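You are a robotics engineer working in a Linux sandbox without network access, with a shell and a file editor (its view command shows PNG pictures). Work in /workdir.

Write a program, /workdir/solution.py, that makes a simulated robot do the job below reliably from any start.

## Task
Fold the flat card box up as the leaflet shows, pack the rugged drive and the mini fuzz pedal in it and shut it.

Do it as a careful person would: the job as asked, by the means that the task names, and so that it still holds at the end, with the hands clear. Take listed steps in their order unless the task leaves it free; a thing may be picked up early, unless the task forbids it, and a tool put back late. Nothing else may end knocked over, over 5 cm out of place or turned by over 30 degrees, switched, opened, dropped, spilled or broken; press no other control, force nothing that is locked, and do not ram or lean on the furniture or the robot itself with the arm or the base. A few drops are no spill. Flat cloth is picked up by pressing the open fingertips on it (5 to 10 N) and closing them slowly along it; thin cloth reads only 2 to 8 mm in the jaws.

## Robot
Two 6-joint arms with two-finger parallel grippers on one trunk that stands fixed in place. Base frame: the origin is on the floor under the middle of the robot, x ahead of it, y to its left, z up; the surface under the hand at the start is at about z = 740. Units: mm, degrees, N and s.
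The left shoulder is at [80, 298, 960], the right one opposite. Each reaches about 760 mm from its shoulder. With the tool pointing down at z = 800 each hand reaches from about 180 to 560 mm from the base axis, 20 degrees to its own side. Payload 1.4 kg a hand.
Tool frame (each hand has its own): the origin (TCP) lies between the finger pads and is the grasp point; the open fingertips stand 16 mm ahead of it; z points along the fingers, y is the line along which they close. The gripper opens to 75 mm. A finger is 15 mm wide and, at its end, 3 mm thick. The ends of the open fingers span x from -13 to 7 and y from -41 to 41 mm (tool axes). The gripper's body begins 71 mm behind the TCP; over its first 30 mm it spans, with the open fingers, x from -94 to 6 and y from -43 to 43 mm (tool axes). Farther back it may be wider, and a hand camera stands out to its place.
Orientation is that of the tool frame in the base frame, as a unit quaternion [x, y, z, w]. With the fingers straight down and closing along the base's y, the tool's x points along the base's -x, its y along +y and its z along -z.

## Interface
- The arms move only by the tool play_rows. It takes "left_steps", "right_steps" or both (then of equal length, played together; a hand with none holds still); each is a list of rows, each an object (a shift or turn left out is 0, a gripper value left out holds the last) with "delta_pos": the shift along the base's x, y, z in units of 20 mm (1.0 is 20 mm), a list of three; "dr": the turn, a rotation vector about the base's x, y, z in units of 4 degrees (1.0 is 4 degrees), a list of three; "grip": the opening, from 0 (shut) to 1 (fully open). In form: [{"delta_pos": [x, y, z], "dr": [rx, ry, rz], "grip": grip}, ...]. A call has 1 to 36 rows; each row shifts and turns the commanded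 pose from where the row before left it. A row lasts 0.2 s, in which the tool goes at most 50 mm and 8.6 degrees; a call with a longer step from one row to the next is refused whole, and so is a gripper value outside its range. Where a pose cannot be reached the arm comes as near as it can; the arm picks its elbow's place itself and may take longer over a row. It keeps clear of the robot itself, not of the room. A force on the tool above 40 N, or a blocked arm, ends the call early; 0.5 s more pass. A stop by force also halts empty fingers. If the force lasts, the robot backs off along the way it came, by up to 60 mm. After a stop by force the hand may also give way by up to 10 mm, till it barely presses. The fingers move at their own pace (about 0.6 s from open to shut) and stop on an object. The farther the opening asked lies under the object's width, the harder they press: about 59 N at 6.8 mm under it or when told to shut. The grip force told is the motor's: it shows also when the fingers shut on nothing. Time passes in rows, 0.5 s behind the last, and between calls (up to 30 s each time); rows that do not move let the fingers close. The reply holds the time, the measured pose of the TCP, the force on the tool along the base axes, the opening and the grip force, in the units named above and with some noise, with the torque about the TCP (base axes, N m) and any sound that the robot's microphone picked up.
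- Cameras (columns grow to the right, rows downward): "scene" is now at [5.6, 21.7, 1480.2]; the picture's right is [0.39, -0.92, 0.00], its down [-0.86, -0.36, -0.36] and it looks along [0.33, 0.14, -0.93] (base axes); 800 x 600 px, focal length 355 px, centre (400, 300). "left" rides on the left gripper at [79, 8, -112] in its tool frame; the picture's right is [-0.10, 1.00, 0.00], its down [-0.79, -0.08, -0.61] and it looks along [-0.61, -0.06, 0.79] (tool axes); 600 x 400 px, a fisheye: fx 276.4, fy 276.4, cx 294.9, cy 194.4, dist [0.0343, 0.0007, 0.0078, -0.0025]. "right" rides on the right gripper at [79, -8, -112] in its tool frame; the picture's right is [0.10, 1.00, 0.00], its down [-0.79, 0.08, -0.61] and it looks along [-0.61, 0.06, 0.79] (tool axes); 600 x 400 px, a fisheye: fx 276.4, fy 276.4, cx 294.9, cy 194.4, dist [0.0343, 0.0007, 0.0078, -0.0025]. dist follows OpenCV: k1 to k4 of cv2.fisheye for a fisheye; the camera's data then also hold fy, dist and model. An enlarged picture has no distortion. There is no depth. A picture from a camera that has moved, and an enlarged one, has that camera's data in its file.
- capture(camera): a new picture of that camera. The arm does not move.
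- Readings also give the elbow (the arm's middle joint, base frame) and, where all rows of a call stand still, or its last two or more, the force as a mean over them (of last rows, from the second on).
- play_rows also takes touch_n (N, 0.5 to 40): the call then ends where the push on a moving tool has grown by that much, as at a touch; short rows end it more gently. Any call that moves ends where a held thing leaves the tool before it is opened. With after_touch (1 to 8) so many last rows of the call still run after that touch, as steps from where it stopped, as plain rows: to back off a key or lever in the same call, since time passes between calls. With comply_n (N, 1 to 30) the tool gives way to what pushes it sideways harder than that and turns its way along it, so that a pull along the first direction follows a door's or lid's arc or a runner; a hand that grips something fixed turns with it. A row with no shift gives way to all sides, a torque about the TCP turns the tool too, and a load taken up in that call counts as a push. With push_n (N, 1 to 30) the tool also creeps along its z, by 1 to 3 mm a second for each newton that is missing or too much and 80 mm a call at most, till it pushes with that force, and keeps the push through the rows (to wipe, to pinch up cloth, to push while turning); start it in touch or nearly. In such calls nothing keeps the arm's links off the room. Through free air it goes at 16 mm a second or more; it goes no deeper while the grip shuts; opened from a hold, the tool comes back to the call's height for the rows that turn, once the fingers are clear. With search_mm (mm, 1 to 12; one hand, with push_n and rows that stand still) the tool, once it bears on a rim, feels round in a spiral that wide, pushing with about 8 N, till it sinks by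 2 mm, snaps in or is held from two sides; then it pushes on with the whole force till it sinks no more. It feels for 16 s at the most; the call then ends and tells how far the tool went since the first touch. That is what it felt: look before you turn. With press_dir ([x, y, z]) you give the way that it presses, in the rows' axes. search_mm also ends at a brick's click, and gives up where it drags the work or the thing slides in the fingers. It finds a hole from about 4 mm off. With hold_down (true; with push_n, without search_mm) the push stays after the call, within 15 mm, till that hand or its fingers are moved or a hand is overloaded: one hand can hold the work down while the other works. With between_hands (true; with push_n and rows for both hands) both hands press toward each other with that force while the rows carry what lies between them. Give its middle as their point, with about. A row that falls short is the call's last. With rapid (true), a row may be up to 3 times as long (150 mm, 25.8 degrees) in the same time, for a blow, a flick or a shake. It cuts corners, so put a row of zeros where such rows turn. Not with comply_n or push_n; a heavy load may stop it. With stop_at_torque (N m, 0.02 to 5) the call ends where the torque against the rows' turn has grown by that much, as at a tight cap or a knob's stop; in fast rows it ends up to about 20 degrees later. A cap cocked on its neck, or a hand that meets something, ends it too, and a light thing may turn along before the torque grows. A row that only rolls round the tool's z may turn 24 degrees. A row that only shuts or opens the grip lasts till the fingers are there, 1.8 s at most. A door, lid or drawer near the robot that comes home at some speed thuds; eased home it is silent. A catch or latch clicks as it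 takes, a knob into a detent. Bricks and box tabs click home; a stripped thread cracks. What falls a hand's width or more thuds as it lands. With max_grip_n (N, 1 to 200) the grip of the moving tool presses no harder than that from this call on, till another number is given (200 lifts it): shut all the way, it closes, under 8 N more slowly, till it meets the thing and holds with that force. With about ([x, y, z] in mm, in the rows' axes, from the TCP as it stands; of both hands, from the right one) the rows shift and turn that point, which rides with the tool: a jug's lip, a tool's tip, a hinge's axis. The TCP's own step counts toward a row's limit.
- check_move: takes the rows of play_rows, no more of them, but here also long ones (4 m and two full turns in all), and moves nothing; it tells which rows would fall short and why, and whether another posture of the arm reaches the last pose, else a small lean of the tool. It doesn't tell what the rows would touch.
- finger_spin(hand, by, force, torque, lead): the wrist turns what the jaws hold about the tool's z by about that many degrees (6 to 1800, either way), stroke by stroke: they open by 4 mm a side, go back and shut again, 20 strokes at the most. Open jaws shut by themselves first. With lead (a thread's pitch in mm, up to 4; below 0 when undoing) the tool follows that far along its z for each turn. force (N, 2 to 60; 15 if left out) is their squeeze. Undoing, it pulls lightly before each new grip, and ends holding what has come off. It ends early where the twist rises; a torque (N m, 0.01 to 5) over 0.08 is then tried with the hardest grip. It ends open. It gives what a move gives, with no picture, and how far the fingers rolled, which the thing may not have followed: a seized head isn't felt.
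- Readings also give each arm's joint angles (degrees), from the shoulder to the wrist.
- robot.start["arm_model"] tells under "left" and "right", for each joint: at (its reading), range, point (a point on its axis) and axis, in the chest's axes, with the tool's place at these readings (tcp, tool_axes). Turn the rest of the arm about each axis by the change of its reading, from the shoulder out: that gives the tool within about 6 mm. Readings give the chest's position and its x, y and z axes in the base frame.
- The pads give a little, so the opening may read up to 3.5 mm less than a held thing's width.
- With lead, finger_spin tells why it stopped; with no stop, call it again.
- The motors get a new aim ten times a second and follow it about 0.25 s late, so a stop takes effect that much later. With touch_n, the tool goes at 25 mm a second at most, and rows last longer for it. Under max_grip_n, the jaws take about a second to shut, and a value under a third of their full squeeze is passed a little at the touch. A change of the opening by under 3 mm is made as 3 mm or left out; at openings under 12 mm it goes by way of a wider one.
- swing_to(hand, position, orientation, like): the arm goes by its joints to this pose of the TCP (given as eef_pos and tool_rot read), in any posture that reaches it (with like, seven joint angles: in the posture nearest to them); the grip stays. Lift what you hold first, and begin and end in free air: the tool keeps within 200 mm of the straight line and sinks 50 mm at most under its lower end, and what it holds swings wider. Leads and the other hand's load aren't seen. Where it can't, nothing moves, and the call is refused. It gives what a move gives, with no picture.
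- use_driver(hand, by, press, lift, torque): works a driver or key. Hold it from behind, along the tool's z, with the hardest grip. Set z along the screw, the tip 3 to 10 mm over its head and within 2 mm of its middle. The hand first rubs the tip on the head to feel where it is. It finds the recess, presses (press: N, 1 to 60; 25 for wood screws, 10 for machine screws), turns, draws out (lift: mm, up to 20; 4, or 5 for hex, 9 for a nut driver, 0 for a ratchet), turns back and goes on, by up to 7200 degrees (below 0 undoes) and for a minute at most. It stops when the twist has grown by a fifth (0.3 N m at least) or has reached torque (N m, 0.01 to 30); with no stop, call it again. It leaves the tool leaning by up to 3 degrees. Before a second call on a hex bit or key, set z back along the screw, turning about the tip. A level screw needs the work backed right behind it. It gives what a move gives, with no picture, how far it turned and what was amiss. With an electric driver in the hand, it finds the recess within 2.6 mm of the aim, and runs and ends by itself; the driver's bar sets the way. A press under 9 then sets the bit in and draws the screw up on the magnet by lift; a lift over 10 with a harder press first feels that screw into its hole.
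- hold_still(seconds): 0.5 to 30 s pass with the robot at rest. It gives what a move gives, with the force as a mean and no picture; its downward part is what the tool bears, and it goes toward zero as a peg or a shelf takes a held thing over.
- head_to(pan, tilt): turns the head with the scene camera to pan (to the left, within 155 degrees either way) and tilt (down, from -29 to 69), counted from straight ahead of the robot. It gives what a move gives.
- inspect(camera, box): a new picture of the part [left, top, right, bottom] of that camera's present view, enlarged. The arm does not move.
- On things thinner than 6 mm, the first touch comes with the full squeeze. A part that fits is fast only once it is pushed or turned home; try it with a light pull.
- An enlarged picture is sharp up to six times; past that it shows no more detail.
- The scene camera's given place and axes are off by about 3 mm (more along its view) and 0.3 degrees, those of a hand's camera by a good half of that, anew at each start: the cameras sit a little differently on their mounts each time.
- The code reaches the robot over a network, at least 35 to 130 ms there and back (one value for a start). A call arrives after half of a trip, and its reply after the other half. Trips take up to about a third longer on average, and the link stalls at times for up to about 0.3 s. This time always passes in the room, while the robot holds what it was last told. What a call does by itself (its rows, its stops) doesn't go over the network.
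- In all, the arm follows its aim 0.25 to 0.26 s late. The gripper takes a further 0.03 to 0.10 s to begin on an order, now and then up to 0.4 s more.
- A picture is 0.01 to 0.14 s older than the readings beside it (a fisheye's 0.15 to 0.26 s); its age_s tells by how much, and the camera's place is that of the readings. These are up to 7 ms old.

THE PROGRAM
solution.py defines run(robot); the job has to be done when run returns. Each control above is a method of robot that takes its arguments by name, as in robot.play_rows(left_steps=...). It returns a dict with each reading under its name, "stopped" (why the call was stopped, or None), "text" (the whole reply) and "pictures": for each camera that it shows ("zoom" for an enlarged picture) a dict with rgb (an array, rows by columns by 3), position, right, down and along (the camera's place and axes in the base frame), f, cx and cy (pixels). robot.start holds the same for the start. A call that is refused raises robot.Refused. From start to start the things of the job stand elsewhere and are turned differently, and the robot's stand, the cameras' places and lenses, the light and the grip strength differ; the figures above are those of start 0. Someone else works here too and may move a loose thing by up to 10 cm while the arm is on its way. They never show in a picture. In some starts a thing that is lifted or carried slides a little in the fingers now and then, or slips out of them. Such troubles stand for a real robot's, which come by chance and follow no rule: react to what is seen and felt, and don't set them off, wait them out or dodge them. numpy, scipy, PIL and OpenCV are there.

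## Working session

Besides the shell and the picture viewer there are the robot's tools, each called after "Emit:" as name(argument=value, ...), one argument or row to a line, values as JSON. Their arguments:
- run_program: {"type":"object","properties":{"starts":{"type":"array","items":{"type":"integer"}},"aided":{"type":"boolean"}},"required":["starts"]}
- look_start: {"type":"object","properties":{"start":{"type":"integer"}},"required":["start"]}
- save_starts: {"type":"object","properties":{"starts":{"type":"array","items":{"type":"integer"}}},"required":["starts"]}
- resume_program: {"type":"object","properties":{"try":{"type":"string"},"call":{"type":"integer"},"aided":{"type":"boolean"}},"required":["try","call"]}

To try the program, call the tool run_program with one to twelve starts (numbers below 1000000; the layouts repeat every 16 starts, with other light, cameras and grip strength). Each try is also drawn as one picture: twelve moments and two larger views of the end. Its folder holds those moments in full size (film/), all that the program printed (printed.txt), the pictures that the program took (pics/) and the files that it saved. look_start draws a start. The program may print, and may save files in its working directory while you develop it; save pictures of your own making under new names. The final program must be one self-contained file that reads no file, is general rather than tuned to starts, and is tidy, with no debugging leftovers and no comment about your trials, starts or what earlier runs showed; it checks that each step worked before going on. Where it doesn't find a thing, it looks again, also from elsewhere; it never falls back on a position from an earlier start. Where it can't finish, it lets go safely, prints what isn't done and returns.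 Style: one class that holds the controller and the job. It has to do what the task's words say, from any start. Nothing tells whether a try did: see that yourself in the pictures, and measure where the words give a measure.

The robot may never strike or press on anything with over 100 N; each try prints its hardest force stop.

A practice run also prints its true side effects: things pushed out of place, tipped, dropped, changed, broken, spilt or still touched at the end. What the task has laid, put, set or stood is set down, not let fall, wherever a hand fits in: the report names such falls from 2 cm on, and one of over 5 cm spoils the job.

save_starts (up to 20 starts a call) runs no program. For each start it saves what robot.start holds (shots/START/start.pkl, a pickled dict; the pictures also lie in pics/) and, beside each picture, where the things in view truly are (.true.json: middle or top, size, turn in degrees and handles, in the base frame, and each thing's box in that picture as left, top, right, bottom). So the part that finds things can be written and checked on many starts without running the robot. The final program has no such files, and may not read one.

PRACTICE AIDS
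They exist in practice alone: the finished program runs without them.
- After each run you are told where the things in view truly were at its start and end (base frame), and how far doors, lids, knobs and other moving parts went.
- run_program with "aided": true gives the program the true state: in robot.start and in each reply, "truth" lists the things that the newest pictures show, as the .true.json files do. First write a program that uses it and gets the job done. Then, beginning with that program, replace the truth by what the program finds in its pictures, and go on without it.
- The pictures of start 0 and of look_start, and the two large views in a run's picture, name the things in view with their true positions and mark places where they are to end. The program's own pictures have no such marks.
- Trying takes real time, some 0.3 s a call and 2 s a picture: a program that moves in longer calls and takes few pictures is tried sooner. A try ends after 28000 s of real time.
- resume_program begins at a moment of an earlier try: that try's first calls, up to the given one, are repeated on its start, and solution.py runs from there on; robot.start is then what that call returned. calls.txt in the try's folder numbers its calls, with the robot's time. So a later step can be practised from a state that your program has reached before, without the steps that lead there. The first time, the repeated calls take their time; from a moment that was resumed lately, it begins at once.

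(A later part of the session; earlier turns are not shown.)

```bash
cd /workdir && cat dev/c_see.py dev/c_take.py
```

```text
    # ---- pictures

    def picture(self, reply, name):
        camera = dict(reply['pictures'][name])
        u, _, v = np.linalg.svd(np.array([camera['right'], camera['down'], camera['along']]).T)
        camera.update(axes=u @ v, position=np.array(camera['position'], float))
        rgb = camera['rgb'].astype(np.float32)
        camera['light'] = rgb.mean(-1)
        red, green, blue = np.moveaxis(rgb, -1, 0) / (camera['light'] + 15)
        camera.update(card=red - blue, pedal=blue - green, drive=red - green + rgb[..., 0] / 200,
                      scale=camera['f'] / (camera['position'][2] - TABLE) * 0.9)
        return camera

    def look(self, at=None, span=300):
        """A picture from the head: the whole view, or an enlarged one span mm high round a point."""
        if at is None:
            camera = self.overview = self.picture(self.call('capture', camera='scene'), 'scene')
        else:
            view = self.overview
            half = np.clip(span / 2 * view['f'] / ((at - view['position']) @ view['axes'][:, 2]), 50, 290)
            half = np.array([half * 4 / 3, half])
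            middle = np.clip(project(view, at), half, [800, 600] - half)
            frame = [int(value) for value in (*(middle - half), *(middle + half))]
            camera = self.picture(self.call('inspect', camera='scene', box=frame), 'zoom')
        return dict(camera, position=camera['position'] + self.scene_shift)

    def from_above(self, camera, image):
        """The picture as a map of the table, indexed like MAP."""
        pixels = np.float32(project(camera, MAP))
        return cv2.remap(cv2.GaussianBlur(image, (0, 0), 1.5 * camera['scale']), pixels, None, cv2.INTER_LINEAR,
                         borderMode=cv2.BORDER_REPLICATE)

    def search(self, camera, tint, solids, names, pose, reach, sweep):
        """The pose within reach mm and sweep degrees at which a thing's outline stands out best."""
        slopes = np.array(np.gradient(self.from_above(camera, camera[tint])))
        slopes /= np.linalg.norm(slopes, axis=0) + 0.03
        near = np.linalg.norm(MAP[..., :2] - pose[:2], axis=2) < reach
        best = -np.inf, pose
        for heading in pose[2] + np.arange(-sweep, sweep + 1, 3):
            eye = unplaced([*pose[:2], heading], camera['position'])
            points, ways = silhouette(solids, names, eye)
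            flat = cast(points, eye)
            normals = outward(cast(points + ways, eye) - flat)
            cells = np.rint(rz(heading)[:2, :2] @ flat.T / CELL).astype(int)
            half, scores = abs(cells).max(), 0
            for slope, parts in zip(slopes, rz(heading)[:2, :2] @ normals.T):
                kernel = np.zeros((2 * half + 1,) * 2, np.float32)
                np.add.at(kernel, tuple(cells + half), -parts / len(parts))
                scores += cv2.filter2D(slope, -1, kernel)[near]
            if scores.max() > best[0]:
                best = scores.max(), np.array([*MAP[near][scores.argmax(), :2], heading])
        return best[1]

    def fit_rim(self, camera, tint, outline, place, count, radii):
        """Fit count numbers, with which place(numbers, points) lays an outline on the picture's edges.

        Gives the numbers, how many of the outline's points agree, and the numbers' covariance."""
        numbers = np.zeros(count)
        for radius in radii:
            rim, ways = outline
            pixels = project(camera, place(numbers, rim))
            normals = -outward(project(camera, place(numbers, rim + ways)) - pixels)
            steps = np.arange(-radius - 3, radius + 3.1, 0.5)
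            lines = pixels[:, None] + normals[:, None] * steps[:, None]
            drop = np.nan_to_num(-gaussian_filter1d(sample(camera[tint], lines, np.nan), 1.5, axis=1, order=1))
            drop *= np.roll(sample(camera['light'], lines), -5, 1) > 30
            best = drop[:, 6:-6].argmax(1) + 6
            before, peak, after = (drop[np.arange(len(best)), best + k] for k in (-1, 0, 1))
            found = (peak > 0.02) & (peak > before) & (peak > after)
            if found.sum() < 20:
                return numbers, 0, None
            offset = steps[best] + 0.25 * (before - after) / (before - 2 * peak + after - 1e-9)
            edges, normals, rim = (pixels + normals * offset[:, None])[found], normals[found], rim[found]
            fit = least_squares(
                lambda x: np.r_[((project(camera, place(x, rim)) - edges) * normals).sum(1), 0.02 * x],
                numbers, loss='cauchy', f_scale=radius / 8)
            numbers = fit.x
        agreeing = int((abs(fit.fun[:-count]) < max(0.8, 1.1 * camera['scale'])).sum())
        return numbers, agreeing, np.linalg.inv(fit.jac.T @ fit.jac)

    def locate(self, camera, tint, solids, names, pose, reach, sweep, count=3):
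        """A thing's pose, the share of its outline that the picture bears out, and with count 4 its height's error."""
        pose = self.search(camera, tint, solids, names, pose, reach, sweep)
        outline = silhouette(solids, names, unplaced(pose, camera['position']))
        scale = max(camera['scale'], 0.8)
        change, agreeing, _ = self.fit_rim(camera, tint, outline, lambda x, points: placed(pose + x[:3], points) + x[3:].sum() * UP,
                                           count, [round(scale * radius) for radius in (9, 5, 3)])
        return pose + change[:3], agreeing / len(outline[0]), change[3:].sum()

    def fluted_angle(self, camera, name):
        """A panel's fold angle, from where the flutes in its cut edge show; None if they don't."""
        corners = np.array(PANELS[name][3])
        runs = [np.linspace(a, b, int(abs(b[0] - a[0]))) for a, b in zip(corners, corners[1:])
                if abs(b[0] - a[0]) > 1.5 * abs(b[1] - a[1])]
        edge = np.concatenate(runs)
        shifts = np.arange(-3.75, 3.8, 0.75) if 'ear' in name else np.zeros(1)
        rows = np.array([[np.c_[edge, np.full(len(edge), z + shift)] for shift in shifts] for z in (0.75, 2.25)])
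        angles, scores = np.arange(-30.0, 140), []
        for angle in angles:
            points = placed(self.box, folded(name, {**self.folds, name: angle}, rows)[0])
            low, high = np.log(sample(camera['light'], project(camera, points)) + 10)
            waves = np.exp(2j * np.pi * edge[:, 0] / FLUTE)
            parts = np.cumsum([len(run) for run in runs[:-1]])
            strength = sum(abs(part @ (wave - wave.mean()))
                           for part, wave in zip(np.split(high - low, parts, 1), np.split(waves, parts)))
            scores.append((strength * (1 - 0.03 * abs(shifts))).max() / len(edge))
        self.score = max(scores), max(s for a, s in zip(angles, scores) if abs(a - angles[np.argmax(scores)]) > 12)
        return angles[np.argmax(scores)] if max(scores) > 0.17 else None

    def outlined_angles(self, camera, names, **ranges):
        """The fold angles, from their ranges, with which the named panels' outline fits the picture best."""
        eye = self.in_box(camera['position'])
        tint = cv2.GaussianBlur(camera['card'], (0, 0), camera['scale'])

        def score(angles):
            points, ways = silhouette(box_solids({**self.folds, **dict(zip(ranges, angles))}), names, eye)
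            pixels = project(camera, placed(self.box, points))
            normals = 2 * camera['scale'] * outward(project(camera, placed(self.box, points + ways)) - pixels)
            contrast = sample(tint, pixels + normals, np.nan) - sample(tint, pixels - normals, np.nan)
            return np.nansum(np.tanh(contrast / 0.3) - 0.35)
        return dict(zip(ranges, max(product(*ranges.values()), key=score)))

    def hand_view(self, hand):
        """A picture from a hand, placed where that camera truly is as far as the arm's errors are known."""
        self.call('hold_still', seconds=0.5)
        camera = self.picture(self.call('capture', camera=hand), hand)
        tcp, axes = forward(hand, self.joints(hand))
        camera['arm'] = self.joints(hand), self.way[hand].copy(), (camera['position'] - tcp) @ axes, axes.T @ camera['axes']
        camera['position'], camera['axes'] = self.camera_pose(hand, camera['arm'], self.errors[hand])
        return camera

    def camera_pose(self, hand, arm, errors):
        q, way, mount, mount_axes = arm
        tcp, axes = self.true_tcp(hand, q, way, errors)
        return tcp + axes @ (mount + errors[9:12]), axes @ turn(errors[12:]) @ mount_axes

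    def sight_blank(self, hand):
        """Learn the arm's errors from where its camera sees the flat blank."""
        camera = self.hand_view(hand)
        eye = camera['position']
        rim, ways = silhouette(box_solids({}), PANELS, self.in_box(eye))
        first = np.zeros(3)
        if len(self.sightings[hand]) < 2:
            warmth = cv2.GaussianBlur(np.clip(camera['card'], 0, 0.7), (0, 0), 3)
            inner, outer = (placed(self.box, rim + side * np.cross(ways, UP))[::2] - eye for side in (-9, 9))
            grid = np.stack(np.meshgrid(*[np.arange(-8, 8.1, 2)] * 3), -1).reshape(-1, 3)
            first = max(grid, key=lambda x: np.nansum(sample(warmth, project(camera, inner @ turn(x) + eye), np.nan)
                                                      - sample(warmth, project(camera, outer @ turn(x) + eye), np.nan)))

        def place(x, points):
            return (placed(self.box, points) - eye - x[:3]) @ turn(first + x[3:]) + eye
        x, agreeing, spread = self.fit_rim(camera, 'card', (rim, ways), place, 6, (20, 14, 9, 6, 4, 4))
        if agreeing < 70:
            return
        weight = np.linalg.cholesky(np.linalg.inv(spread + np.diag([0.6**2] * 3 + [0.17**2] * 3))).T
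        self.sightings[hand].append((camera['arm'], eye + x[:3], turn(first + x[3:]) @ camera['axes'], weight))
        self.fit_errors(hand)

    def fit_errors(self, hand):
        usual = np.array([1, 1.5, 1.5, 4, 4, 4, 6, 6, 2, 1.7, 1.7, 1.7, 0.2, 0.2, 0.2])

        def misfit(errors):
            parts = [errors / usual]
            for arm, position, axes, weight in self.sightings[hand]:
                at, model_axes = self.camera_pose(hand, arm, errors)
                parts.append(weight @ np.r_[position - at, turn_of(axes @ model_axes.T)])
            return np.concatenate(parts)
        self.errors[hand] = least_squares(misfit, self.errors[hand], loss='soft_l1', f_scale=2).x

    def calibrate(self, hand, views):
        """Sight the flat blank from several postures; sightings count only if the blank lay still meanwhile."""
        s, known = SIGN[hand], len(self.sightings[hand])
        for _ in range(3):
            before = self.box
            for x, y, z, tilt, roll, spin in views:
                at = placed(self.bench, [x, s * y, z])
                for more in range(0, 51 - tilt, 10):
                    axes = rz(self.bearing(hand, at)) @ ry(-tilt - more) @ rx(s * roll) @ rz(s * spin) @ DOWN
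                    if self.reaches(hand, at, axes, 8):
                        self.travel(**{hand: dict(at=at, axes=axes, gap=0)})
                        self.sight_blank(hand)
                        break
            self.park(hand)
            self.find_box(PANELS)
            if abs(self.box - before).max() < 3 and len(self.sightings[hand]) > known + len(views) / 2:
                return
            del self.sightings[hand][known:]
            self.fit_errors(hand)
        raise RuntimeError(f'the {hand} hand does not see the blank')

    # ---- finding things

    def find_blank(self):
        solids = box_solids({})
        for pan, tilt in ((10, 62), (30, 55), (-15, 55)):
            self.call('head_to', pan=pan, tilt=tilt)
            self.box = self.search(self.look(), 'card', solids, PANELS, np.array([430.0, 100, 0]), 450, 180)
            self.box, share, height = self.locate(self.look(self.on_box(50, 0), 560), 'card', solids, PANELS, self.box,
                                                  30, 6, 4)
            if share > 0.45:
                self.scene_shift[2] -= height
                return
        raise RuntimeError('the flat box is not to be seen')

    def find_box(self, names, middle=(50, 0, 0), span=430):
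        """Find the box again by the named panels, whose fold angles are certain; gives the picture."""
        solids = box_solids(self.folds)
        for _ in range(3):
            camera = self.look(self.on_box(*middle), span)
            pose, share, _ = self.locate(camera, 'card', solids, names, self.box, 50, 21)
            self.note('box', pose, share)
            if share > 0.45:
                self.box = pose
                return camera
            self.box = self.search(self.look(self.on_box(*middle), 800), 'card', solids, names, self.box, 160, 60)
        raise RuntimeError('the box is not to be seen')

    def find_item(self, name):
        """Look for an item with the head, then with the hands from over the table."""
        solids = item_solids(name)
        near, reach = (self.items[name], 200) if name in self.items else (np.array([440.0, 0, 0]), 350)
        for reach in (reach, 450):
            pose = self.search(self.look(), name, solids, solids, near, reach, 90)
            if self.sight_item(name, self.look(placed(pose, [0, 0, 0]), 260), pose, 30):
                return
        for hand, x in product(HANDS[::-1], (300, 430)):
            at = np.array([x, 60 + SIGN[hand] * 230, TABLE + 200])
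            self.travel(**{hand: dict(at=at, axes=self.leaning(hand, [at]), gap=75)})
            found = self.sight_item(name, self.hand_view(hand), np.r_[at[:2], 0], 250)
            self.park(hand)
            if found:
                return
        raise RuntimeError(f'the {name} is not to be seen')

    def sight_item(self, name, camera, pose, reach):
        solids = item_solids(name)
        pose = self.search(camera, name, solids, solids, pose, reach, 90)
        pose, share, _ = self.locate(camera, name, solids, solids, pose, 20, 9)
        self.note('item', name, pose, share)
        if share > 0.5:
            self.items[name] = pose
        return share > 0.5

    def item_area(self, name):
        return placed(self.items[name], item_solids(name)[name])

    def map_table(self):
        """Find the table's near edge and how much room there is at each place between the things that stay."""
        camera = self.look(np.array([430.0, 40, TABLE]), 800)
        card, pedal, light = (self.from_above(camera, camera[tint]) for tint in ('card', 'pedal', 'light'))
        blank = [placed(self.box, corners) for corners in box_solids({}).values()]
        loose = covered(blank, 12) | covered(map(self.item_area, ITEMS), 33)
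        beside = covered(blank, 40) & ~loose
        slopes = np.gradient(np.log(light + 20))
        steps = np.median(slopes[0][:, abs(MAP[0, :, 1] - 50) < 300], axis=1)
        self.edge = MAP[np.where(MAP[:, 0, 0] < self.box[0], steps, 0).argmax(), 0, 0]
        odd = (np.hypot(card - np.median(card[beside]), pedal - np.median(pedal[beside])) > 0.2) | (np.hypot(*slopes) > 0.09)
        odd = cv2.morphologyEx(np.uint8(odd & ~loose & (MAP[..., 0] > self.edge + 10)), cv2.MORPH_OPEN, np.ones((2, 2)))
        self.room = distances(odd == 0)

    def choose_bench(self):
        """The pose for the work: near where both hands reach best, and clear of other things."""
        corners = np.concatenate([*box_solids({}).values(), ELBOW_ROOM])

        def cost(pose):
            room = sample(self.room, on_map(placed(pose, corners)))
            return np.linalg.norm(pose - BENCH) + 3 * np.maximum(12 - room, 0).sum()
        self.bench = min((BENCH + [x, y, 0] for x in range(-16, 1, 4) for y in range(0, 21, 5)), key=cost)

    # ---- the two items

    def grasp(self, pose, pitch, up=0.0, gap=0):
        """The waypoint for holding an item that lies at this pose."""
        return dict(at=placed(pose, [pitch / 8, 0, 5 + up]), axes=lean(pitch, pose[2], pose[2]), gap=gap)

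    def can_grasp(self, hand, pose, pitch):
        return all(self.reaches(hand, point['at'], point['axes'], 4) and body_gap(point['at'], point['axes'], 75) > 8
                   for point in (self.grasp(pose, pitch, up) for up in (0, 62)))

    def grasps(self, name):
        """The ways to take an item, as cost, hand, pose and pitch; the gripper's bulge must miss other things."""
        for hand, flip in product(HANDS, (0, 180)):
            pose = self.items[name] + [0, 0, flip]
            room = sample(self.room, on_map(placed(pose, list(product((35, 65), (-50, 0, 50), [0]))))).min()
            for pitch in range(-4, 41, 4):
                if self.can_grasp(hand, pose, pitch):
                    across = SIGN[hand] * (self.bench[1] - pose[1]) > 0
                    yield abs(pitch - 12) + 4 * max(12 - room, 0) + 15 * across, hand, pose, pitch

    def route(self, start, goal):
        """A place to pass on the way, so that a low load stays over open table."""
        def cost(via):
            way = np.r_[np.linspace(start, via, 15), np.linspace(via, goal, 15)]
            return np.maximum(55 - sample(self.room, on_map(way)), 0).sum()
        middle = (start + goal) / 2
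        return min((middle + part * (goal - start) * [1, -1, 0] for part in (0, 0.25, -0.25, 0.5, -0.5)), key=cost)

    def carry(self, name, hand, start, pitch, way, height, floor=0):
        """Take an item along the way's poses and set it down at the last; tells whether it got there."""
        def facing(pose):
            bearing = self.bearing(hand, pose)
            return np.r_[pose[:2], bearing + wrap(pose[2] - bearing)]

        def held():
            return abs(self.width(hand) - ITEMS[name][1] - 1) < 4

        def set_down(pose, level):
            self.go(hand, **self.grasp(pose, pitch, level + 8), speed=40, within=2)
            self.move(20, **{hand: [self.grasp(pose, pitch, level - 1), dict(seconds=0.4),
                                    dict(gap=ITEMS[name][1] + 14), dict(seconds=0.6)]})
            self.rise(hand, 65)
        self.travel(**{hand: self.grasp(start, pitch, 62, 75)})
        seen = self.sight_item(name, self.hand_view(hand), start, 130)
        change = self.items[name] - start
        change[2] = wrap(change[2], 180)
        if not seen or abs(change).max() > 12:
            return False
        start = facing(start + change)
        self.go(hand, **self.grasp(start, pitch, 32, 75), within=3)
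        self.move(40, 25, True, **{hand: self.grasp(start, pitch, 0, 75)})
        self.move(**{hand: [self.grasp(start, pitch), dict(seconds=0.6)]})
        if not held():
            return False
        try:
            self.move(100, 35, True, True, **{hand: [self.grasp(pose, pitch, height) for pose in (start, *way)]})
            if held():
                self.go(hand, **self.grasp(way[-1], pitch, height - 4), within=3)
        except RuntimeError:
            self.travel(**{hand: self.grasp(start, pitch, height)})
            set_down(start, 0)
            raise
        if not held():
            return False
        set_down(way[-1], floor)
        self.items[name] = way[-1]
        return True

    def draw_nearer(self, name):
        """Slide an item that lies too far for a grasp toward the robot, with the fingertips on its middle."""
        at = placed(self.items[name], [0, 0, ITEMS[name][2] + 2])
        hand = 'left' if at[1] > 0 else 'right'
        shift = max((rz(heading) @ [-70, 0, 0] for heading in (0, 25, -25, 50, -50)),
                    key=lambda step: min(sample(self.room, on_map([at + step]))[0], 60))
        axes = self.leaning(hand, [at, at + 50 * UP, at + shift], 10)
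        if axes is None:
            raise RuntimeError(f'the {name} is out of reach')
        self.travel(**{hand: dict(at=at + 50 * UP, axes=axes, gap=0)})
        self.go(hand, at + 8 * UP, axes, within=4)
        pull = 3.5 * shift / 70 - 6 * UP
        self.move(30, **{hand: [dict(at=at, push=-6 * UP), dict(push=pull), dict(at=at + shift), dict(push=-2 * UP)]})

    def blank_way(self):
        """The poses through which the blank slides to the bench."""
        change = self.bench - self.box
        return np.linspace(self.box, self.bench, int(max(np.linalg.norm(change[:2]) / 20, abs(change[2]) / 8)) + 2)

    def work_area(self):
        hull = np.concatenate(list(box_solids({}).values()))
        return covered([placed(self.bench, ELBOW_ROOM)] + [placed(pose, hull) for pose in self.blank_way()[1:]], 8)

    def in_the_way(self, name):
        return bool((covered([self.item_area(name)]) & self.work_area()).any())

    def set_aside(self, name):
        """Move an item to the best free place beside the work area."""
        taken = self.work_area() | covered([self.item_area(other) for other in ITEMS if other != name], 8) | covered(
            [placed(self.box, corners) for corners in box_solids({}).values()])
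        room = np.minimum(self.room, distances(~taken) + 8)
        grasps, places = sorted(self.grasps(name), key=lambda grasp: grasp[0]), []
        for hand, swing in product({grasp[1] for grasp in grasps}, (0, -30, 30, -60, 60)):
            for x, y, _ in MAP[::4, ::4][(room[::4, ::4] > 45) & (MAP[::4, ::4, 0] > self.edge + 40)]:
                pose = np.array([x, y, self.bearing(hand, (x, y)) + swing])
                if SIGN[hand] * (y - self.bench[1]) > 0 and np.hypot(x - 60, abs(y) - 300) < 480:
                    least = sample(room, on_map(placed(pose, [[-25, 0, 0], [25, 0, 0]]))).min()
                    places.append((3 * max(58 - least, 0) + np.linalg.norm(pose[:2] - self.items[name][:2]) / 20
                                   + abs(swing) / 10, hand, pose))
        plans = []
        for hand in HANDS:
            for cost, _, goal in sorted((place for place in places if place[1] == hand), key=lambda place: place[0])[:150]:
                if self.can_grasp(hand, goal, 12):
                    plans += [(cost + grasp[0], *grasp[1:], goal) for grasp in grasps
                              if grasp[1] == hand and grasp[0] < 50 and self.can_grasp(hand, goal, grasp[3])][:1]
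        if not plans:
            self.draw_nearer(name)
            return
        _, hand, start, pitch, goal = min(plans, key=lambda plan: plan[0])
        self.note('aside', name, _, hand, start, pitch, goal)
        bearing = self.bearing(hand, start)
        start[2] = bearing + wrap(start[2] - bearing)
        self.carry(name, hand, start, pitch, [self.route(start, goal), goal], 42)

    def is_packed(self, name):
        return bool((abs(self.in_box(self.item_area(name))[:, :2] - [5, 0]) < [57, 76]).all())

    def pack(self, name):
        goal = np.r_[self.on_box(5, {'drive': 31, 'pedal': -38}[name])[:2], self.box[2]]
        plans = [grasp for grasp in self.grasps(name) if grasp[0] < 60 and self.can_grasp(grasp[1], goal, grasp[3])]
        if not plans:
            self.draw_nearer(name)
            return
        _, hand, start, pitch = min(plans, key=lambda plan: plan[0])
        self.note('pack', name, _, hand, start, pitch)
        beside = np.r_[self.on_box(-15, SIGN[hand] * 150)[:2], self.box[2]]
        if self.carry(name, hand, start, pitch, [beside, goal], 54, CARD):
            self.move(80, **{hand: self.grasp(beside, pitch, 70, 75)})
```

```bash
cd /workdir && cat dev/d_job.py dev/e_run.py
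```

```text
    # ---- the tray

    def drag_blank(self):
        """Press on the flat blank with both hands and slide it to the bench."""
        tracks, axes = {}, {}
        for hand in HANDS:
            tracks[hand] = [placed(pose, [35, SIGN[hand] * 108, CARD]) for pose in self.blank_way()]
            axes[hand] = self.leaning(hand, tracks[hand], 5)
        self.move(150, 40, True, True, **{hand: dict(at=tracks[hand][0] + 50 * UP, axes=axes[hand], gap=0) for hand in HANDS})
        self.move(50, 25, True, **{hand: dict(at=tracks[hand][0] + 6 * UP, axes=axes[hand]) for hand in HANDS})
        paths = {}
        for hand, track in tracks.items():
            paths[hand] = [dict(at=track[0], axes=axes[hand], push=-8 * UP)]
            for last, at in zip(track, track[1:]):
                paths[hand].append(dict(at=at, push=3.5 * (at - last) / (np.linalg.norm(at - last) + 1) - 8 * UP))
            paths[hand] += [dict(seconds=0.4), dict(push=-3 * UP), dict(at=track[-1] + 40 * UP, push=0 * UP)]
        self.move(30, **paths)

    def hold_floor(self, hand, x, y, tilt=35, spin=0, toward=90):
        """Press the box to the table."""
        axes = lean(tilt, -toward * SIGN[hand], -spin * SIGN[hand])
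        self.travel(**{hand: self.spot((x, y, 85), axes)})
        self.move(80, 25, True, **{hand: self.spot((x, y, 12), axes)})
        self.move(30, **{hand: self.spot((x, y, 5), axes, push=-20 * UP)})

    def pry(self, hand, edge, inward, spin, roll, grip=12, span=65):
        """Bend a flat panel a little off the table: one finger presses beyond its crease, the other pad lifts its edge.

        inward is the heading from the point on the edge toward the crease, spin the tool's heading."""
        across = rz(inward)
        finger = 1 if (lean(0, 0, spin)[:, 1] @ across[:, 0]) > 0 else -1

        def spot(z, tilt, gap, press=0):
            return self.spot([*edge, z] + span * across[:, 0], turn(-tilt * across[:, 1]) @ lean(slant, spin, spin), gap,
                             finger, -press * UP)
        for slant in range(0, 41, 4):
            point = spot(CARD, -roll, span)
            if self.reaches(hand, point['at'], point['axes'], 7):
                break
        tilt, level = 4, 2.1
        self.travel(**{hand: spot(75, tilt, span + 9)})
        self.move(60, 25, True, **{hand: spot(25, tilt, span + 9)})
        self.go(hand, **spot(12, tilt, span + 9), speed=30, within=2)
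        for _ in range(6):
            self.move(20, 5, **{hand: [spot(CARD, tilt, span + 9, 19), dict(seconds=0.4)]})
            lack = level - np.degrees(self.tip(hand)[1][:, 2] @ rz(self.box[2]) @ across[:, 0]) / cosd(slant)
            if abs(lack) < 0.5:
                break
            tilt += np.clip(1.5 * lack, -2, 2)
        self.move(**{hand: [dict(spot(CARD, tilt, span, 19), gap=span - 9), dict(seconds=0.8)]})
        self.move(20, 10, options=dict(max_grip_n=grip), **{hand: [
            dict(spot(CARD, tilt - 4, span, 19), gap=span - 13), dict(spot(CARD, tilt - 7, span, 19), gap=span - 34),
            dict(spot(CARD, -roll, span - 8, 19), gap=span - 34), dict(seconds=2)]})
        held = self.width(hand) > span - 29
        self.move(40, options=dict(max_grip_n=200), **{hand: [spot(CARD, -roll, 75, 12), spot(25, -roll, 75), spot(75, 0, 75)]})
        return held

    def fold_side(self, hand, most=150):
        s = SIGN[hand]

        def spot(y, z, gap=30, push=(0, 0)):
            return self.spot((0, s * y, z), lean(38, -90 * s), gap, s, (0, s * push[0], push[1]))

        def arc(angle):
            along, normal = np.array([cosd(angle), sind(angle)]), np.array([-sind(angle), cosd(angle)])
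            slope = max(angle, 52)
            at = [91.4, 1.5] + 43.6 * along - 1.5 * normal - 11 * np.array([cosd(slope), sind(slope)])
            return spot(*at, 30, np.interp(angle, [15, 50, 135, 150], [4, 5, 6.5, 12]) * normal - along)
        self.hold_floor(OTHER[hand], 0, -20 * s)
        self.travel(**{hand: spot(146, 75)})
        self.move(60, 30, True, **{hand: [spot(146, 20), spot(142, 8)]})
        self.move(15, **{hand: [spot(141, 1, push=(0, -2)), spot(128, 2, push=(-3, -1.5)), spot(126, 4, push=(-3, 1))]})
        self.follow(hand, [arc(angle) for angle in (20, 35, 50, 65, 80, 95, 108, 121, 133, 142, most)])
        self.call('hold_still', seconds=5)
        self.move(30, **{hand: [arc(135), dict(arc(115), push=0.5 * arc(115)['push']), dict(arc(90), push=0 * UP), spot(115, 50), spot(115, 85)]})

    def nudge_side(self, hand):
        """Push a side that has sagged upright again."""
        s = SIGN[hand]

        def spot(y, z, force=0):
            return self.spot((0, s * y, z), lean(15, -90 * s), push=(0, -s * force, 0))
        self.hold_floor(OTHER[hand], -8, -22 * s, 33, 15)
        self.travel(**{hand: spot(125, 80)})
        self.move(60, 25, True, **{hand: spot(125, 30)})
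        self.move(20, **{hand: [spot(96, 30, 3), dict(seconds=2), spot(115, 30)]})

    def fold_ear(self, hand, end):
        """Sweep an ear (end -1 at the front, 1 at the back) round till it nearly lies against its side."""
        s = SIGN[hand]
        side = rx(-3 * s)

        def arc(angle, back=0, up=0, force=0.0):
            tilt = np.interp(angle, [70, 130], [18, -8])
            axes = side @ (lean(tilt, -45 * s, 52 * s) if end < 0 else rx(-s * tilt) @ lean(8, 0))
            along = side @ [end * cosd(angle), -s * sind(angle), 0]
            normal = side @ [-end * sind(angle), -s * cosd(angle), 0]
            height = np.interp(angle, [60, 110], [14, 22])
            at = ([end * 63.1, s * 91.4, 1.5 + up] + height * side[:, 2] + 38 * along
                  - (1.5 + back + finger_reach(axes, normal, 42 - height)) * normal)
            return self.spot(at, axes, push=force * normal)
        self.travel(**{hand: arc(-18, 10, 65)})
        self.move(60, 25, True, **{hand: arc(-18, 10)})
        self.move(25, **{hand: [arc(angle, force=0.8) for angle in np.linspace(-15, 160 + 5 * end, 13)]})
        self.call('hold_still', seconds=4)
        self.move(40, **{hand: [arc(150), arc(150, 0, 30), arc(150, 0, 65)]})

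    def inner_wall(self, angles, run=44.3):
        """A point on the inner wall's outer face, run mm from its crease, and the directions along and into it."""
        ways = np.array([[-cosd(angle), 0, sind(angle)] for angle in np.cumsum(angles)])
        normal = np.cross([0, 1, 0], ways[2])
        return [-66.6, 50, 1.5] + [43.2, 6.6, run] @ ways - 1.5 * normal, ways[2], normal

    def raise_front(self):
        def lift(front, depth, force=1.0, off=0):
            edge = self.inner_wall((front, min(front / 2, 6) * force, min(front / 2, 5) * force))[0]
            inward = [-66.6, 50, 1.5] - edge
            inward /= np.linalg.norm(inward)
            way = np.cross(inward, [0, 1, 0])
            tilt = np.interp(front, [0, 50, 90], [8, 20, 14])
            at = edge - depth * ry(-tilt)[:, 2] - [off, 0, 0]
            push = np.interp(front, [0, 10, 30], [-1.5, 3.3, 2.8]) * way + np.interp(front, [12, 55], [5.5, 0]) * inward
            return self.spot(at, ry(-tilt) @ rx(-np.interp(front, [25, 60], [0, 20])) @ lean(0, 0, -90),
                             np.interp(front, [30, 70], [70, 42]), -1, force * push, way=way)

        def crease(top, push):
            at, along, normal = self.inner_wall((90, top, 6), 15)
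            return self.spot(at, ry(-12) @ rx(-20) @ lean(0, 0, -90), 42, -1, (push[0], 0, push[1]), way=normal)
        self.hold_floor('right', 15, -30, 30, 55)
        self.travel(left=lift(0, -75, 0, -2))
        self.move(50, 25, True, left=[lift(0, -35, 0, 6), lift(0, -6, 0, 6)])
        self.move(15, left=[dict(lift(0, 0, 0, 5), push=-2 * UP), dict(lift(0, 1), seconds=1)])
        for a in ((12,16),(20,17),(32,18),(46,21),(60,25),(75,29),(88,30)):
            self.follow('left',[lift(*a)],most=2)
        for a in ((12,(6,-2)),(25,(7,-5)),(40,(6.5,-8)),(55,(5,-11)),(70,(3,-14)),(82,(1.5,-16)),(90,(1,-17))):
            self.move(15,left=[crease(*a),dict(seconds=.6)])
        self.move(30, left=[dict(seconds=3), crease(70, (2, -6)), crease(50, (0, 0))])
        at, axes = self.tip('left')
        self.move(50, left=[dict(at=at + rz(self.box[2]) @ [-35, 0, 5]), dict(at=at + rz(self.box[2]) @ [-35, 0, 50])])

    def lock_front(self):
        hand='left'

        def roll_over(angles, tilt, push, off=0, up=0):
            edge, along, normal = self.inner_wall(angles, 32)
            at = edge - off * normal + [-np.interp(sum(angles), [90, 130, 200], [6, 3, 0]), 0, up]
            gap = min(52, at[0] + 68) if sum(angles) > 190 else np.interp(angles[0], [60, 85], [0, 52])
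            return self.spot(at, ry(-tilt) @ rx(-22) @ lean(0, 0, -90), gap, 1, (push[0], 0, push[1]))

        def rock(tilt):
            return self.spot((-63.5 + tilt / 4, 50, 14), ry(tilt) @ rx(-22) @ lean(0, 0, -90), push=-5 * UP)
        self.clicks = 0
        self.hold_floor('right', 15, -30, 30, 55)
        self.travel(**{hand: roll_over((50, 48, 2), 15, (0, 0), 10, 40)})
        self.move(50, 25, True, **{hand: roll_over((50, 48, 2), 15, (0, 0), 10)})
        for a in (((62,55,3),15,(1.5,-1)),((78,66,6),15,(2,-3.5)),((90,80,10),12,(2,-7)),((90,86,25),10,(0.5,-10)),((90,86,40),5,(0,-11))):
            self.move(20,**{hand:[roll_over(*a),dict(seconds=.6)]})
        for a in (((90,86,55),3,(0,-10)),((90,86,70),0,(0,-7)),((90,86,85),0,(0,-6))):
            self.move(10,**{hand:[roll_over(*a),dict(seconds=.6)]})
        self.move(10,**{hand:[dict(roll_over((90,90,90),0,(0,-8)),gap=5),dict(seconds=1)]})
        for tilt in (6, 12, 16):
            if self.clicks < 2:
                self.move(10, 8, options=dict(max_grip_n=15), left=[rock(tilt), dict(seconds=0.8)])
        self.move(10, 8, options=dict(max_grip_n=200), left=[rock(0), dict(seconds=0.4)])
        self.move(30, left=[dict(push=0 * UP), dict(gap=40)])

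    def shift_tray(self, tip=False):
        """Slide the tray onto the bench by its front wall; with tip, tip it back so that the table bends the back wall."""
        def spot(angle=0, up=0, gap=0, force=0):
            crease = np.array([66.6, 0, 1.5])
            return self.spot(crease + ry(angle) @ ([-63.3, 30, 12 + up] - crease), ry(angle) @ lean(10, -90, -90), gap,
                             push=-force * UP)
        self.travel(left=spot(0, 70, 40))
        self.go('left', **spot(0, 0, 40), within=2)
        self.move(left=[spot(), dict(seconds=0.6)])
        self.box = self.bench.copy()
        self.go('left', **spot(0, 1), speed=30, spin=15, within=2)
        if tip:
            self.move(25, 15, left=[spot(8, force=5), spot(20, force=6), spot(32, force=6), dict(seconds=2),
                                    spot(20, force=4), spot(8, force=1)])
        self.move(25, 15, left=[spot(force=1), spot(gap=40), dict(seconds=0.4)])

    # ---- the lid

    def wing_grip(self, hand, back, lid, wing=0, gap=0, out=0, push=(0, 0, 0)):
        """The waypoint at which a hand has the upper corner of its wing between the jaws."""
        s = SIGN[hand]
        at, axes = folded(hand + ' wing', {'back': back, 'lid': lid, hand + ' wing': wing}, (194, s * 109, 1.5))
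        axes = axes @ ry(90) @ lean(36, -90 * s, -90 * s)
        return self.spot(at - out * axes[:, 2], axes, gap, push=push)

    def raise_lid(self):
        def lift(back, force=2.2, out=0, up=0):
            at, lid = folded('lid', dict(back=back, lid=min(back / 3, 8)), (185, 122.6, 0))
            axes = lean(np.interp(back, [4, 22, 35], [45, 62, 68]), -70 - back / 6, -np.interp(back, [0, 90], [12, 96]))
            return self.spot(at + np.interp(back, [22, 45], [17, 32]) * axes[:, 2] + [0, out, up], axes, 40, 1,
                             force * lid[:, 2] - [0, 0.5 * force * cosd(back), 0], way=lid[:, 2])
        self.hold_floor('right', -12, -30, 35, 45, 45)
        self.travel(left=lift(4, 0, 24, 75))
        self.move(60, 25, True, left=lift(4, 0, 24, 6))
        self.move(25, left=[lift(4, -1.5, 22), lift(4, -1, -6)])
        for b in (12,22,35,50,65,80,90):
            self.follow('left',[lift(b)],most=1.5,within=6,speed=35)
        self.move(20, left=[self.wing_grip('left', 90, 6, 0, 12, push=(-1.5, 0, 0)), dict(seconds=0.4), dict(gap=0), dict(seconds=0.6)])
        self.check_grip('left', 1, 4.5, 'the left wing')
        self.move(left=dict(push=np.array([-1.5, 0, -3])))
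        self.rise('right')
        self.travel(right=[self.spot((-10, -130, 180), lean(35, 90, 70), 50), self.wing_grip('right', 90, 4, 0, 50, 70)])
        self.go('right', **self.wing_grip('right', 90, 4, 0, 50), within=2)
        self.move(right=[self.wing_grip('right', 90, 4), dict(seconds=0.6)])
        self.check_grip('right', 1, 4.5, 'the right wing')

    def check_grip(self, hand, least, most, what):
        if not least < self.width(hand) < most:
            raise RuntimeError(f'no grip on {what}')

    def fold_flap(self):
        def grip(back, lid, flap, gap=0, out=0):
            at, axes = folded('flap', dict(back=back, lid=lid, flap=flap), (250, -30, 1.5))
            axes = axes @ ry(90) @ lean(24, 90, 90)
            return self.spot(at - out * axes[:, 2], axes, gap)

        def both(*steps):
            self.move(40, 20, left=[dict(self.wing_clamp('left', 170, 0, 0, 0, *step[:2]), push=-2 * UP) for step in steps],
                      right=[grip(*step) for step in steps])
        self.travel(right=grip(90, 6, 0, 55, 60))
        self.go('right', **grip(90, 6, 0, 55), within=2)
        self.move(right=[grip(90, 6, 0), dict(seconds=0.6)])
        self.check_grip('right', 1, 4.5, 'the flap')
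        both((88, 3, 25), (85, 0, 50), (82, 0, 75), (80, 0, 95))
        self.call('hold_still', seconds=4)
        both((84, 0, 75), (88, 0, 55))
        self.move(50, right=[grip(88, 0, 55, 24), grip(88, 0, 55, 24, 40)])

    def crease_flap(self):
        def squeeze(flap, gap, force=0.0, up=0):
            at, _ = folded('flap', dict(back=88, flap=flap), (256, -35, 0))
            return self.spot(at + (up + 2) * UP, lean(36, 88, 88), gap, 1, -force * UP)
        self.move(80, 35, True, right=squeeze(52, 44, up=35))
        self.go('right', **squeeze(52, 44, up=14), speed=30, within=2)
        for step in ((55, 44, 0.5), (75, 42, 2.5), (95, 38, 4), (115, 32, 4.5), (130, 24, 4.5), (150, 16, 3)):
            self.move(15, right=[squeeze(*step), dict(seconds=0.4)])
        self.call('hold_still', seconds=5)
        self.move(25, right=[squeeze(135, 28, 1), squeeze(100, 42), squeeze(90, 44, up=30)])

    def wing_clamp(self, hand, wing, gap, force=0.0, out=0, back=90, lid=4):
        """The waypoint at which the near fingertip bears on the wing, the far finger being behind the lid."""
        s = SIGN[hand]
        at, _ = folded(hand + ' wing', {'back': back, 'lid': lid, hand + ' wing': wing}, (182, s * 111, 0))
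        axes = ry(90 - back - lid) @ lean(55, -88 * s, -88 * s)
        return self.spot(at + [0, s * (out + 3), 0], axes, gap, -s, (0, -s * force, 0))

    def fold_wing(self, hand):
        s, other = SIGN[hand], OTHER[hand]

        def brace(force):
            return dict(push=rz(self.box[2]) @ [-1.5, s * force, -3])
        self.move(40, 20, **{hand: [self.wing_grip(hand, 90, 4, w) for w in range(15, 136, 15)] + [dict(seconds=3)], other: brace(0)})
        self.move(50, 25, **{hand: [self.wing_grip(hand, 90, 4, *step) for step in ((115,), (95,), (70,), (70, 24), (70, 24, 45))]})
        self.move(80, 35, True, **{hand: [self.wing_grip(hand, 90, 4, 20, 40, 60), self.wing_clamp(hand, 68, 42, out=35)]})
        self.go(hand, **self.wing_clamp(hand, 68, 42, out=12), speed=30, within=2)
        for step in ((70, 42, 0.5), (90, 40, 3), (110, 32, 4), (130, 24, 4), (150, 16, 3), (170, 0, 1)):
            self.move(15, **{hand: [self.wing_clamp(hand, *step), dict(seconds=0.4)], other: brace(step[2])})

    def release_wing(self, hand, back=90, lid=4):
        self.move(30, **{hand: [self.wing_clamp(hand, *step, back, lid)
                                for step in ((170, 0, 0, 0), (150, 30, 0, 0), (110, 50, 0, 0), (90, 50, 0, 30))]})

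    def fold_lid_parts(self):
        self.raise_lid()
        self.fold_wing('right')
        self.fold_wing('left')
        self.release_wing('right')
        self.travel(right=self.spot((50, -130, 230), lean(30, 90, 85), 42))
        self.fold_flap()
        self.crease_flap()
        self.park('right')
        self.release_wing('left', 80, 0)
        self.park('left')

    def pull_lid(self, back, lid):
        """Hook the lid's top with the far finger and bring it over the tray."""
        def hook(back, lid, force=0.0, behind=0, up=0):
            slant = max(0, 105 - back - lid)
            at, axes = folded('lid', dict(back=back, lid=lid), (232.6 - 22 * cosd(slant), 12, -22 * sind(slant)))
            return self.spot(at + [behind, 0, up], lean(33, -62, -85), 75, 1, force * np.minimum(axes[:, 2], [1, 0, 0]))
        self.travel(left=hook(back, lid, 0, 25, 75))
        self.move(60, 25, True, left=hook(back, lid, 0, 25))
        for step in ((back + 10, lid, 0.4), (85, 6, 0.6), (90, 20, 0.8), (90, 35, 0.9), (90, 48, 1), (90, 62, 1)):
            self.move(40, left=hook(*step))

    def back_stop(self):
        def spot(x, z, force=0):
            return self.spot((x, 38, z), lean(45, 80, 80), push=-force * UP)
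        self.travel(right=self.spot((110, -100, 90), lean(45, 80, 80)))
        self.move(80, 25, True, right=[spot(112, 30), spot(108, 8)])
        self.go('right', **spot(98, 6), speed=20, within=2)
        self.move(20, right=spot(98, 2, 16))

    def tuck_flap(self, rest=73):
        def press(lid, pitch, force, gap=34, back=87):
            return self.spot(folded('lid', dict(back=back, lid=lid), (211, 4, 0))[0], ry(-pitch) @ lean(43, -90, -90), gap, 1, -force * UP)

        def cage(lid, flap, force):
            folds = dict(back=86, lid=lid, flap=flap)
            near, far = folded('flap', folds, (255, 4, 0))[0], folded('lid', folds, (211, 4, 0))[0]
            way = folded('lid', folds, (109.6, 4, 12))[0] - near
            return self.spot(near, ry(-atand(*(far - near)[::-2])) @ lean(43, -90, -90), np.linalg.norm(far - near), -1,
                             force * way / np.linalg.norm(way) - 0.3 * UP)
        self.move(15, left=[press(62, rest / 2 - 38, 0.8, gap, 90) for gap in (75, 40)])
        for step in ((64, rest, 0.3), (62, rest + 5, 2), (62, 90, 3), (64, 100, 3.5), (68, 104, 3.7), (76, 104, 3.7), (84, 100, 3.2), (86, 95, 1.5)):
            self.move(15, left=[cage(*step), dict(seconds=0.4)])
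        for step in ((86, 22, 1.5), (88, 10, 3), (93, 0, 6)):
            self.move(15, left=[press(*step), dict(seconds=1)])

    def shut_lid(self):
        self.pull_lid(self.folds['back'], self.folds['lid'])
        self.back_stop()
        self.tuck_flap()
        self.rise('left')
        self.move(40, right=[dict(push=0 * UP), dict(at=self.on_box(115, 38, 20)), dict(at=self.on_box(115, -100, 90))])

    # ---- the job

    def attempt(self, what, act, check, tries=3):
        """Repeat a step until a look with the hands clear shows it done."""
        self.step = what
        for _ in range(tries):
            try:
                act()
            except RuntimeError as trouble:
                print(f'{what}: {trouble}')
            self.withdraw()
            if check():
                return
        raise RuntimeError('it did not work')

    def prepare(self):
        def clear_of(name):
            self.find_box(PANELS)
            self.find_item(name)
            return not self.in_the_way(name)

        def on_bench():
            self.box = self.search(self.look(), 'card', box_solids({}), PANELS, self.bench, 300, 90)
            self.find_box(PANELS)
            return bool(np.all(abs(self.box - self.bench) < [10, 10, 4.5]))
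        self.park(*HANDS)
        self.find_blank()
        for name in ITEMS:
            self.find_item(name)
        self.map_table()
        self.choose_bench()
        for hand in HANDS:
            self.calibrate(hand, VIEWS[:4])
        for name in sorted(ITEMS, key=lambda item: self.items[item][0]):
            if self.in_the_way(name):
                self.attempt(f'moving the {name} aside', lambda: self.set_aside(name), lambda: clear_of(name), 6)
        self.attempt('sliding the blank within reach', self.drag_blank, on_bench, 4)
        for hand in HANDS:
            self.calibrate(hand, VIEWS[2:])

    def see_sides(self):
        camera = self.find_box(LID + FRONT)
        for part, hand in product((' side', ' front ear', ' back ear'), HANDS):
            self.folds[hand + part] = self.fluted_angle(camera, hand + part) or 0

    def raise_side(self, hand):
        def act():
            if self.folds[hand + ' side'] > 62:
                self.nudge_side(hand)
                return
            if self.folds[hand + ' side'] < 15:
                lifted = self.pry(hand, (0, SIGN[hand] * 135), -90 * SIGN[hand], 0, 18)
                self.withdraw()
                self.find_box(LID + FRONT)
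                if not lifted:
                    return
            self.fold_side(hand)

        def check():
            self.see_sides()
            return self.folds[hand + ' side'] > 80
        self.attempt(f'folding the {hand} side up', act, check, 4)

    def turn_ears_in(self, hand):
        ears = ((1, hand + ' back ear'), (-1, hand + ' front ear'))[::SIGN[hand]]

        def act():
            self.hold_floor(OTHER[hand], -8, -22 * SIGN[hand], 33, 15)
            for end, name in ears:
                if self.folds[name] < 70:
                    self.fold_ear(hand, end)

        def check():
            self.see_sides()
            return all(self.folds[name] >= 70 for _, name in ears)
        self.attempt(f'turning the {hand} ears in', act, check)

    def build_front(self):
        def act():
            if self.on_box(-157.7, 10)[0] > self.edge - 25:
                lifted = self.pry('left', (-157.7, 10), 0, -90, 34, 13)
                self.withdraw()
                self.find_box(LID)
                if not lifted:
                    return
            self.raise_front()

        def raised():
            self.folds.update(self.outlined_angles(self.find_box(LID), FRONT, front=range(0, 91, 5), top=range(0, 81, 8)))
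            return self.folds['front'] > 30

        def locked():
            self.folds.update(front=89, top=85, inner=95)
            self.see_sides()
            return self.clicks > 0
        self.attempt('folding the front wall up', act, raised)
        self.attempt('locking the front wall', self.lock_front, locked)

    def see_lid(self):
        camera = self.find_box(TRAY, (50, 0, 50), 380)
        self.folds.update(self.outlined_angles(camera, LID, back=range(0, 91, 5), lid=range(0, 96, 5)))
        for hand in HANDS:
            self.folds[hand + ' wing'] = self.fluted_angle(camera, hand + ' wing') or 0
        return camera

    def work(self):
        self.prepare()
        for hand in HANDS:
            self.raise_side(hand)
        for hand in HANDS[::-1]:
            self.turn_ears_in(hand)
        for hand in HANDS:
            if self.folds[hand + ' side'] <= 80:
                self.raise_side(hand)
        self.build_front()
        self.attempt('bending the back wall', lambda: self.shift_tray(True), self.see_lid)
        self.folds.update({'flap': 73, 'left wing': 100, 'right wing': 100, 'back': 46, 'lid': 5})
        self.attempt('folding the wings and the flap in', self.fold_lid_parts, self.see_lid)
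        self.attempt('setting the tray straight', self.shift_tray, self.see_lid)
        for name in ITEMS:
            def packed():
                self.see_lid()
                self.find_item(name)
                return self.is_packed(name)
            self.find_item(name)
            self.attempt(f'packing the {name}', lambda: self.pack(name), packed, 5)
        self.attempt('shutting the lid', self.shut_lid, self.see_lid)
```

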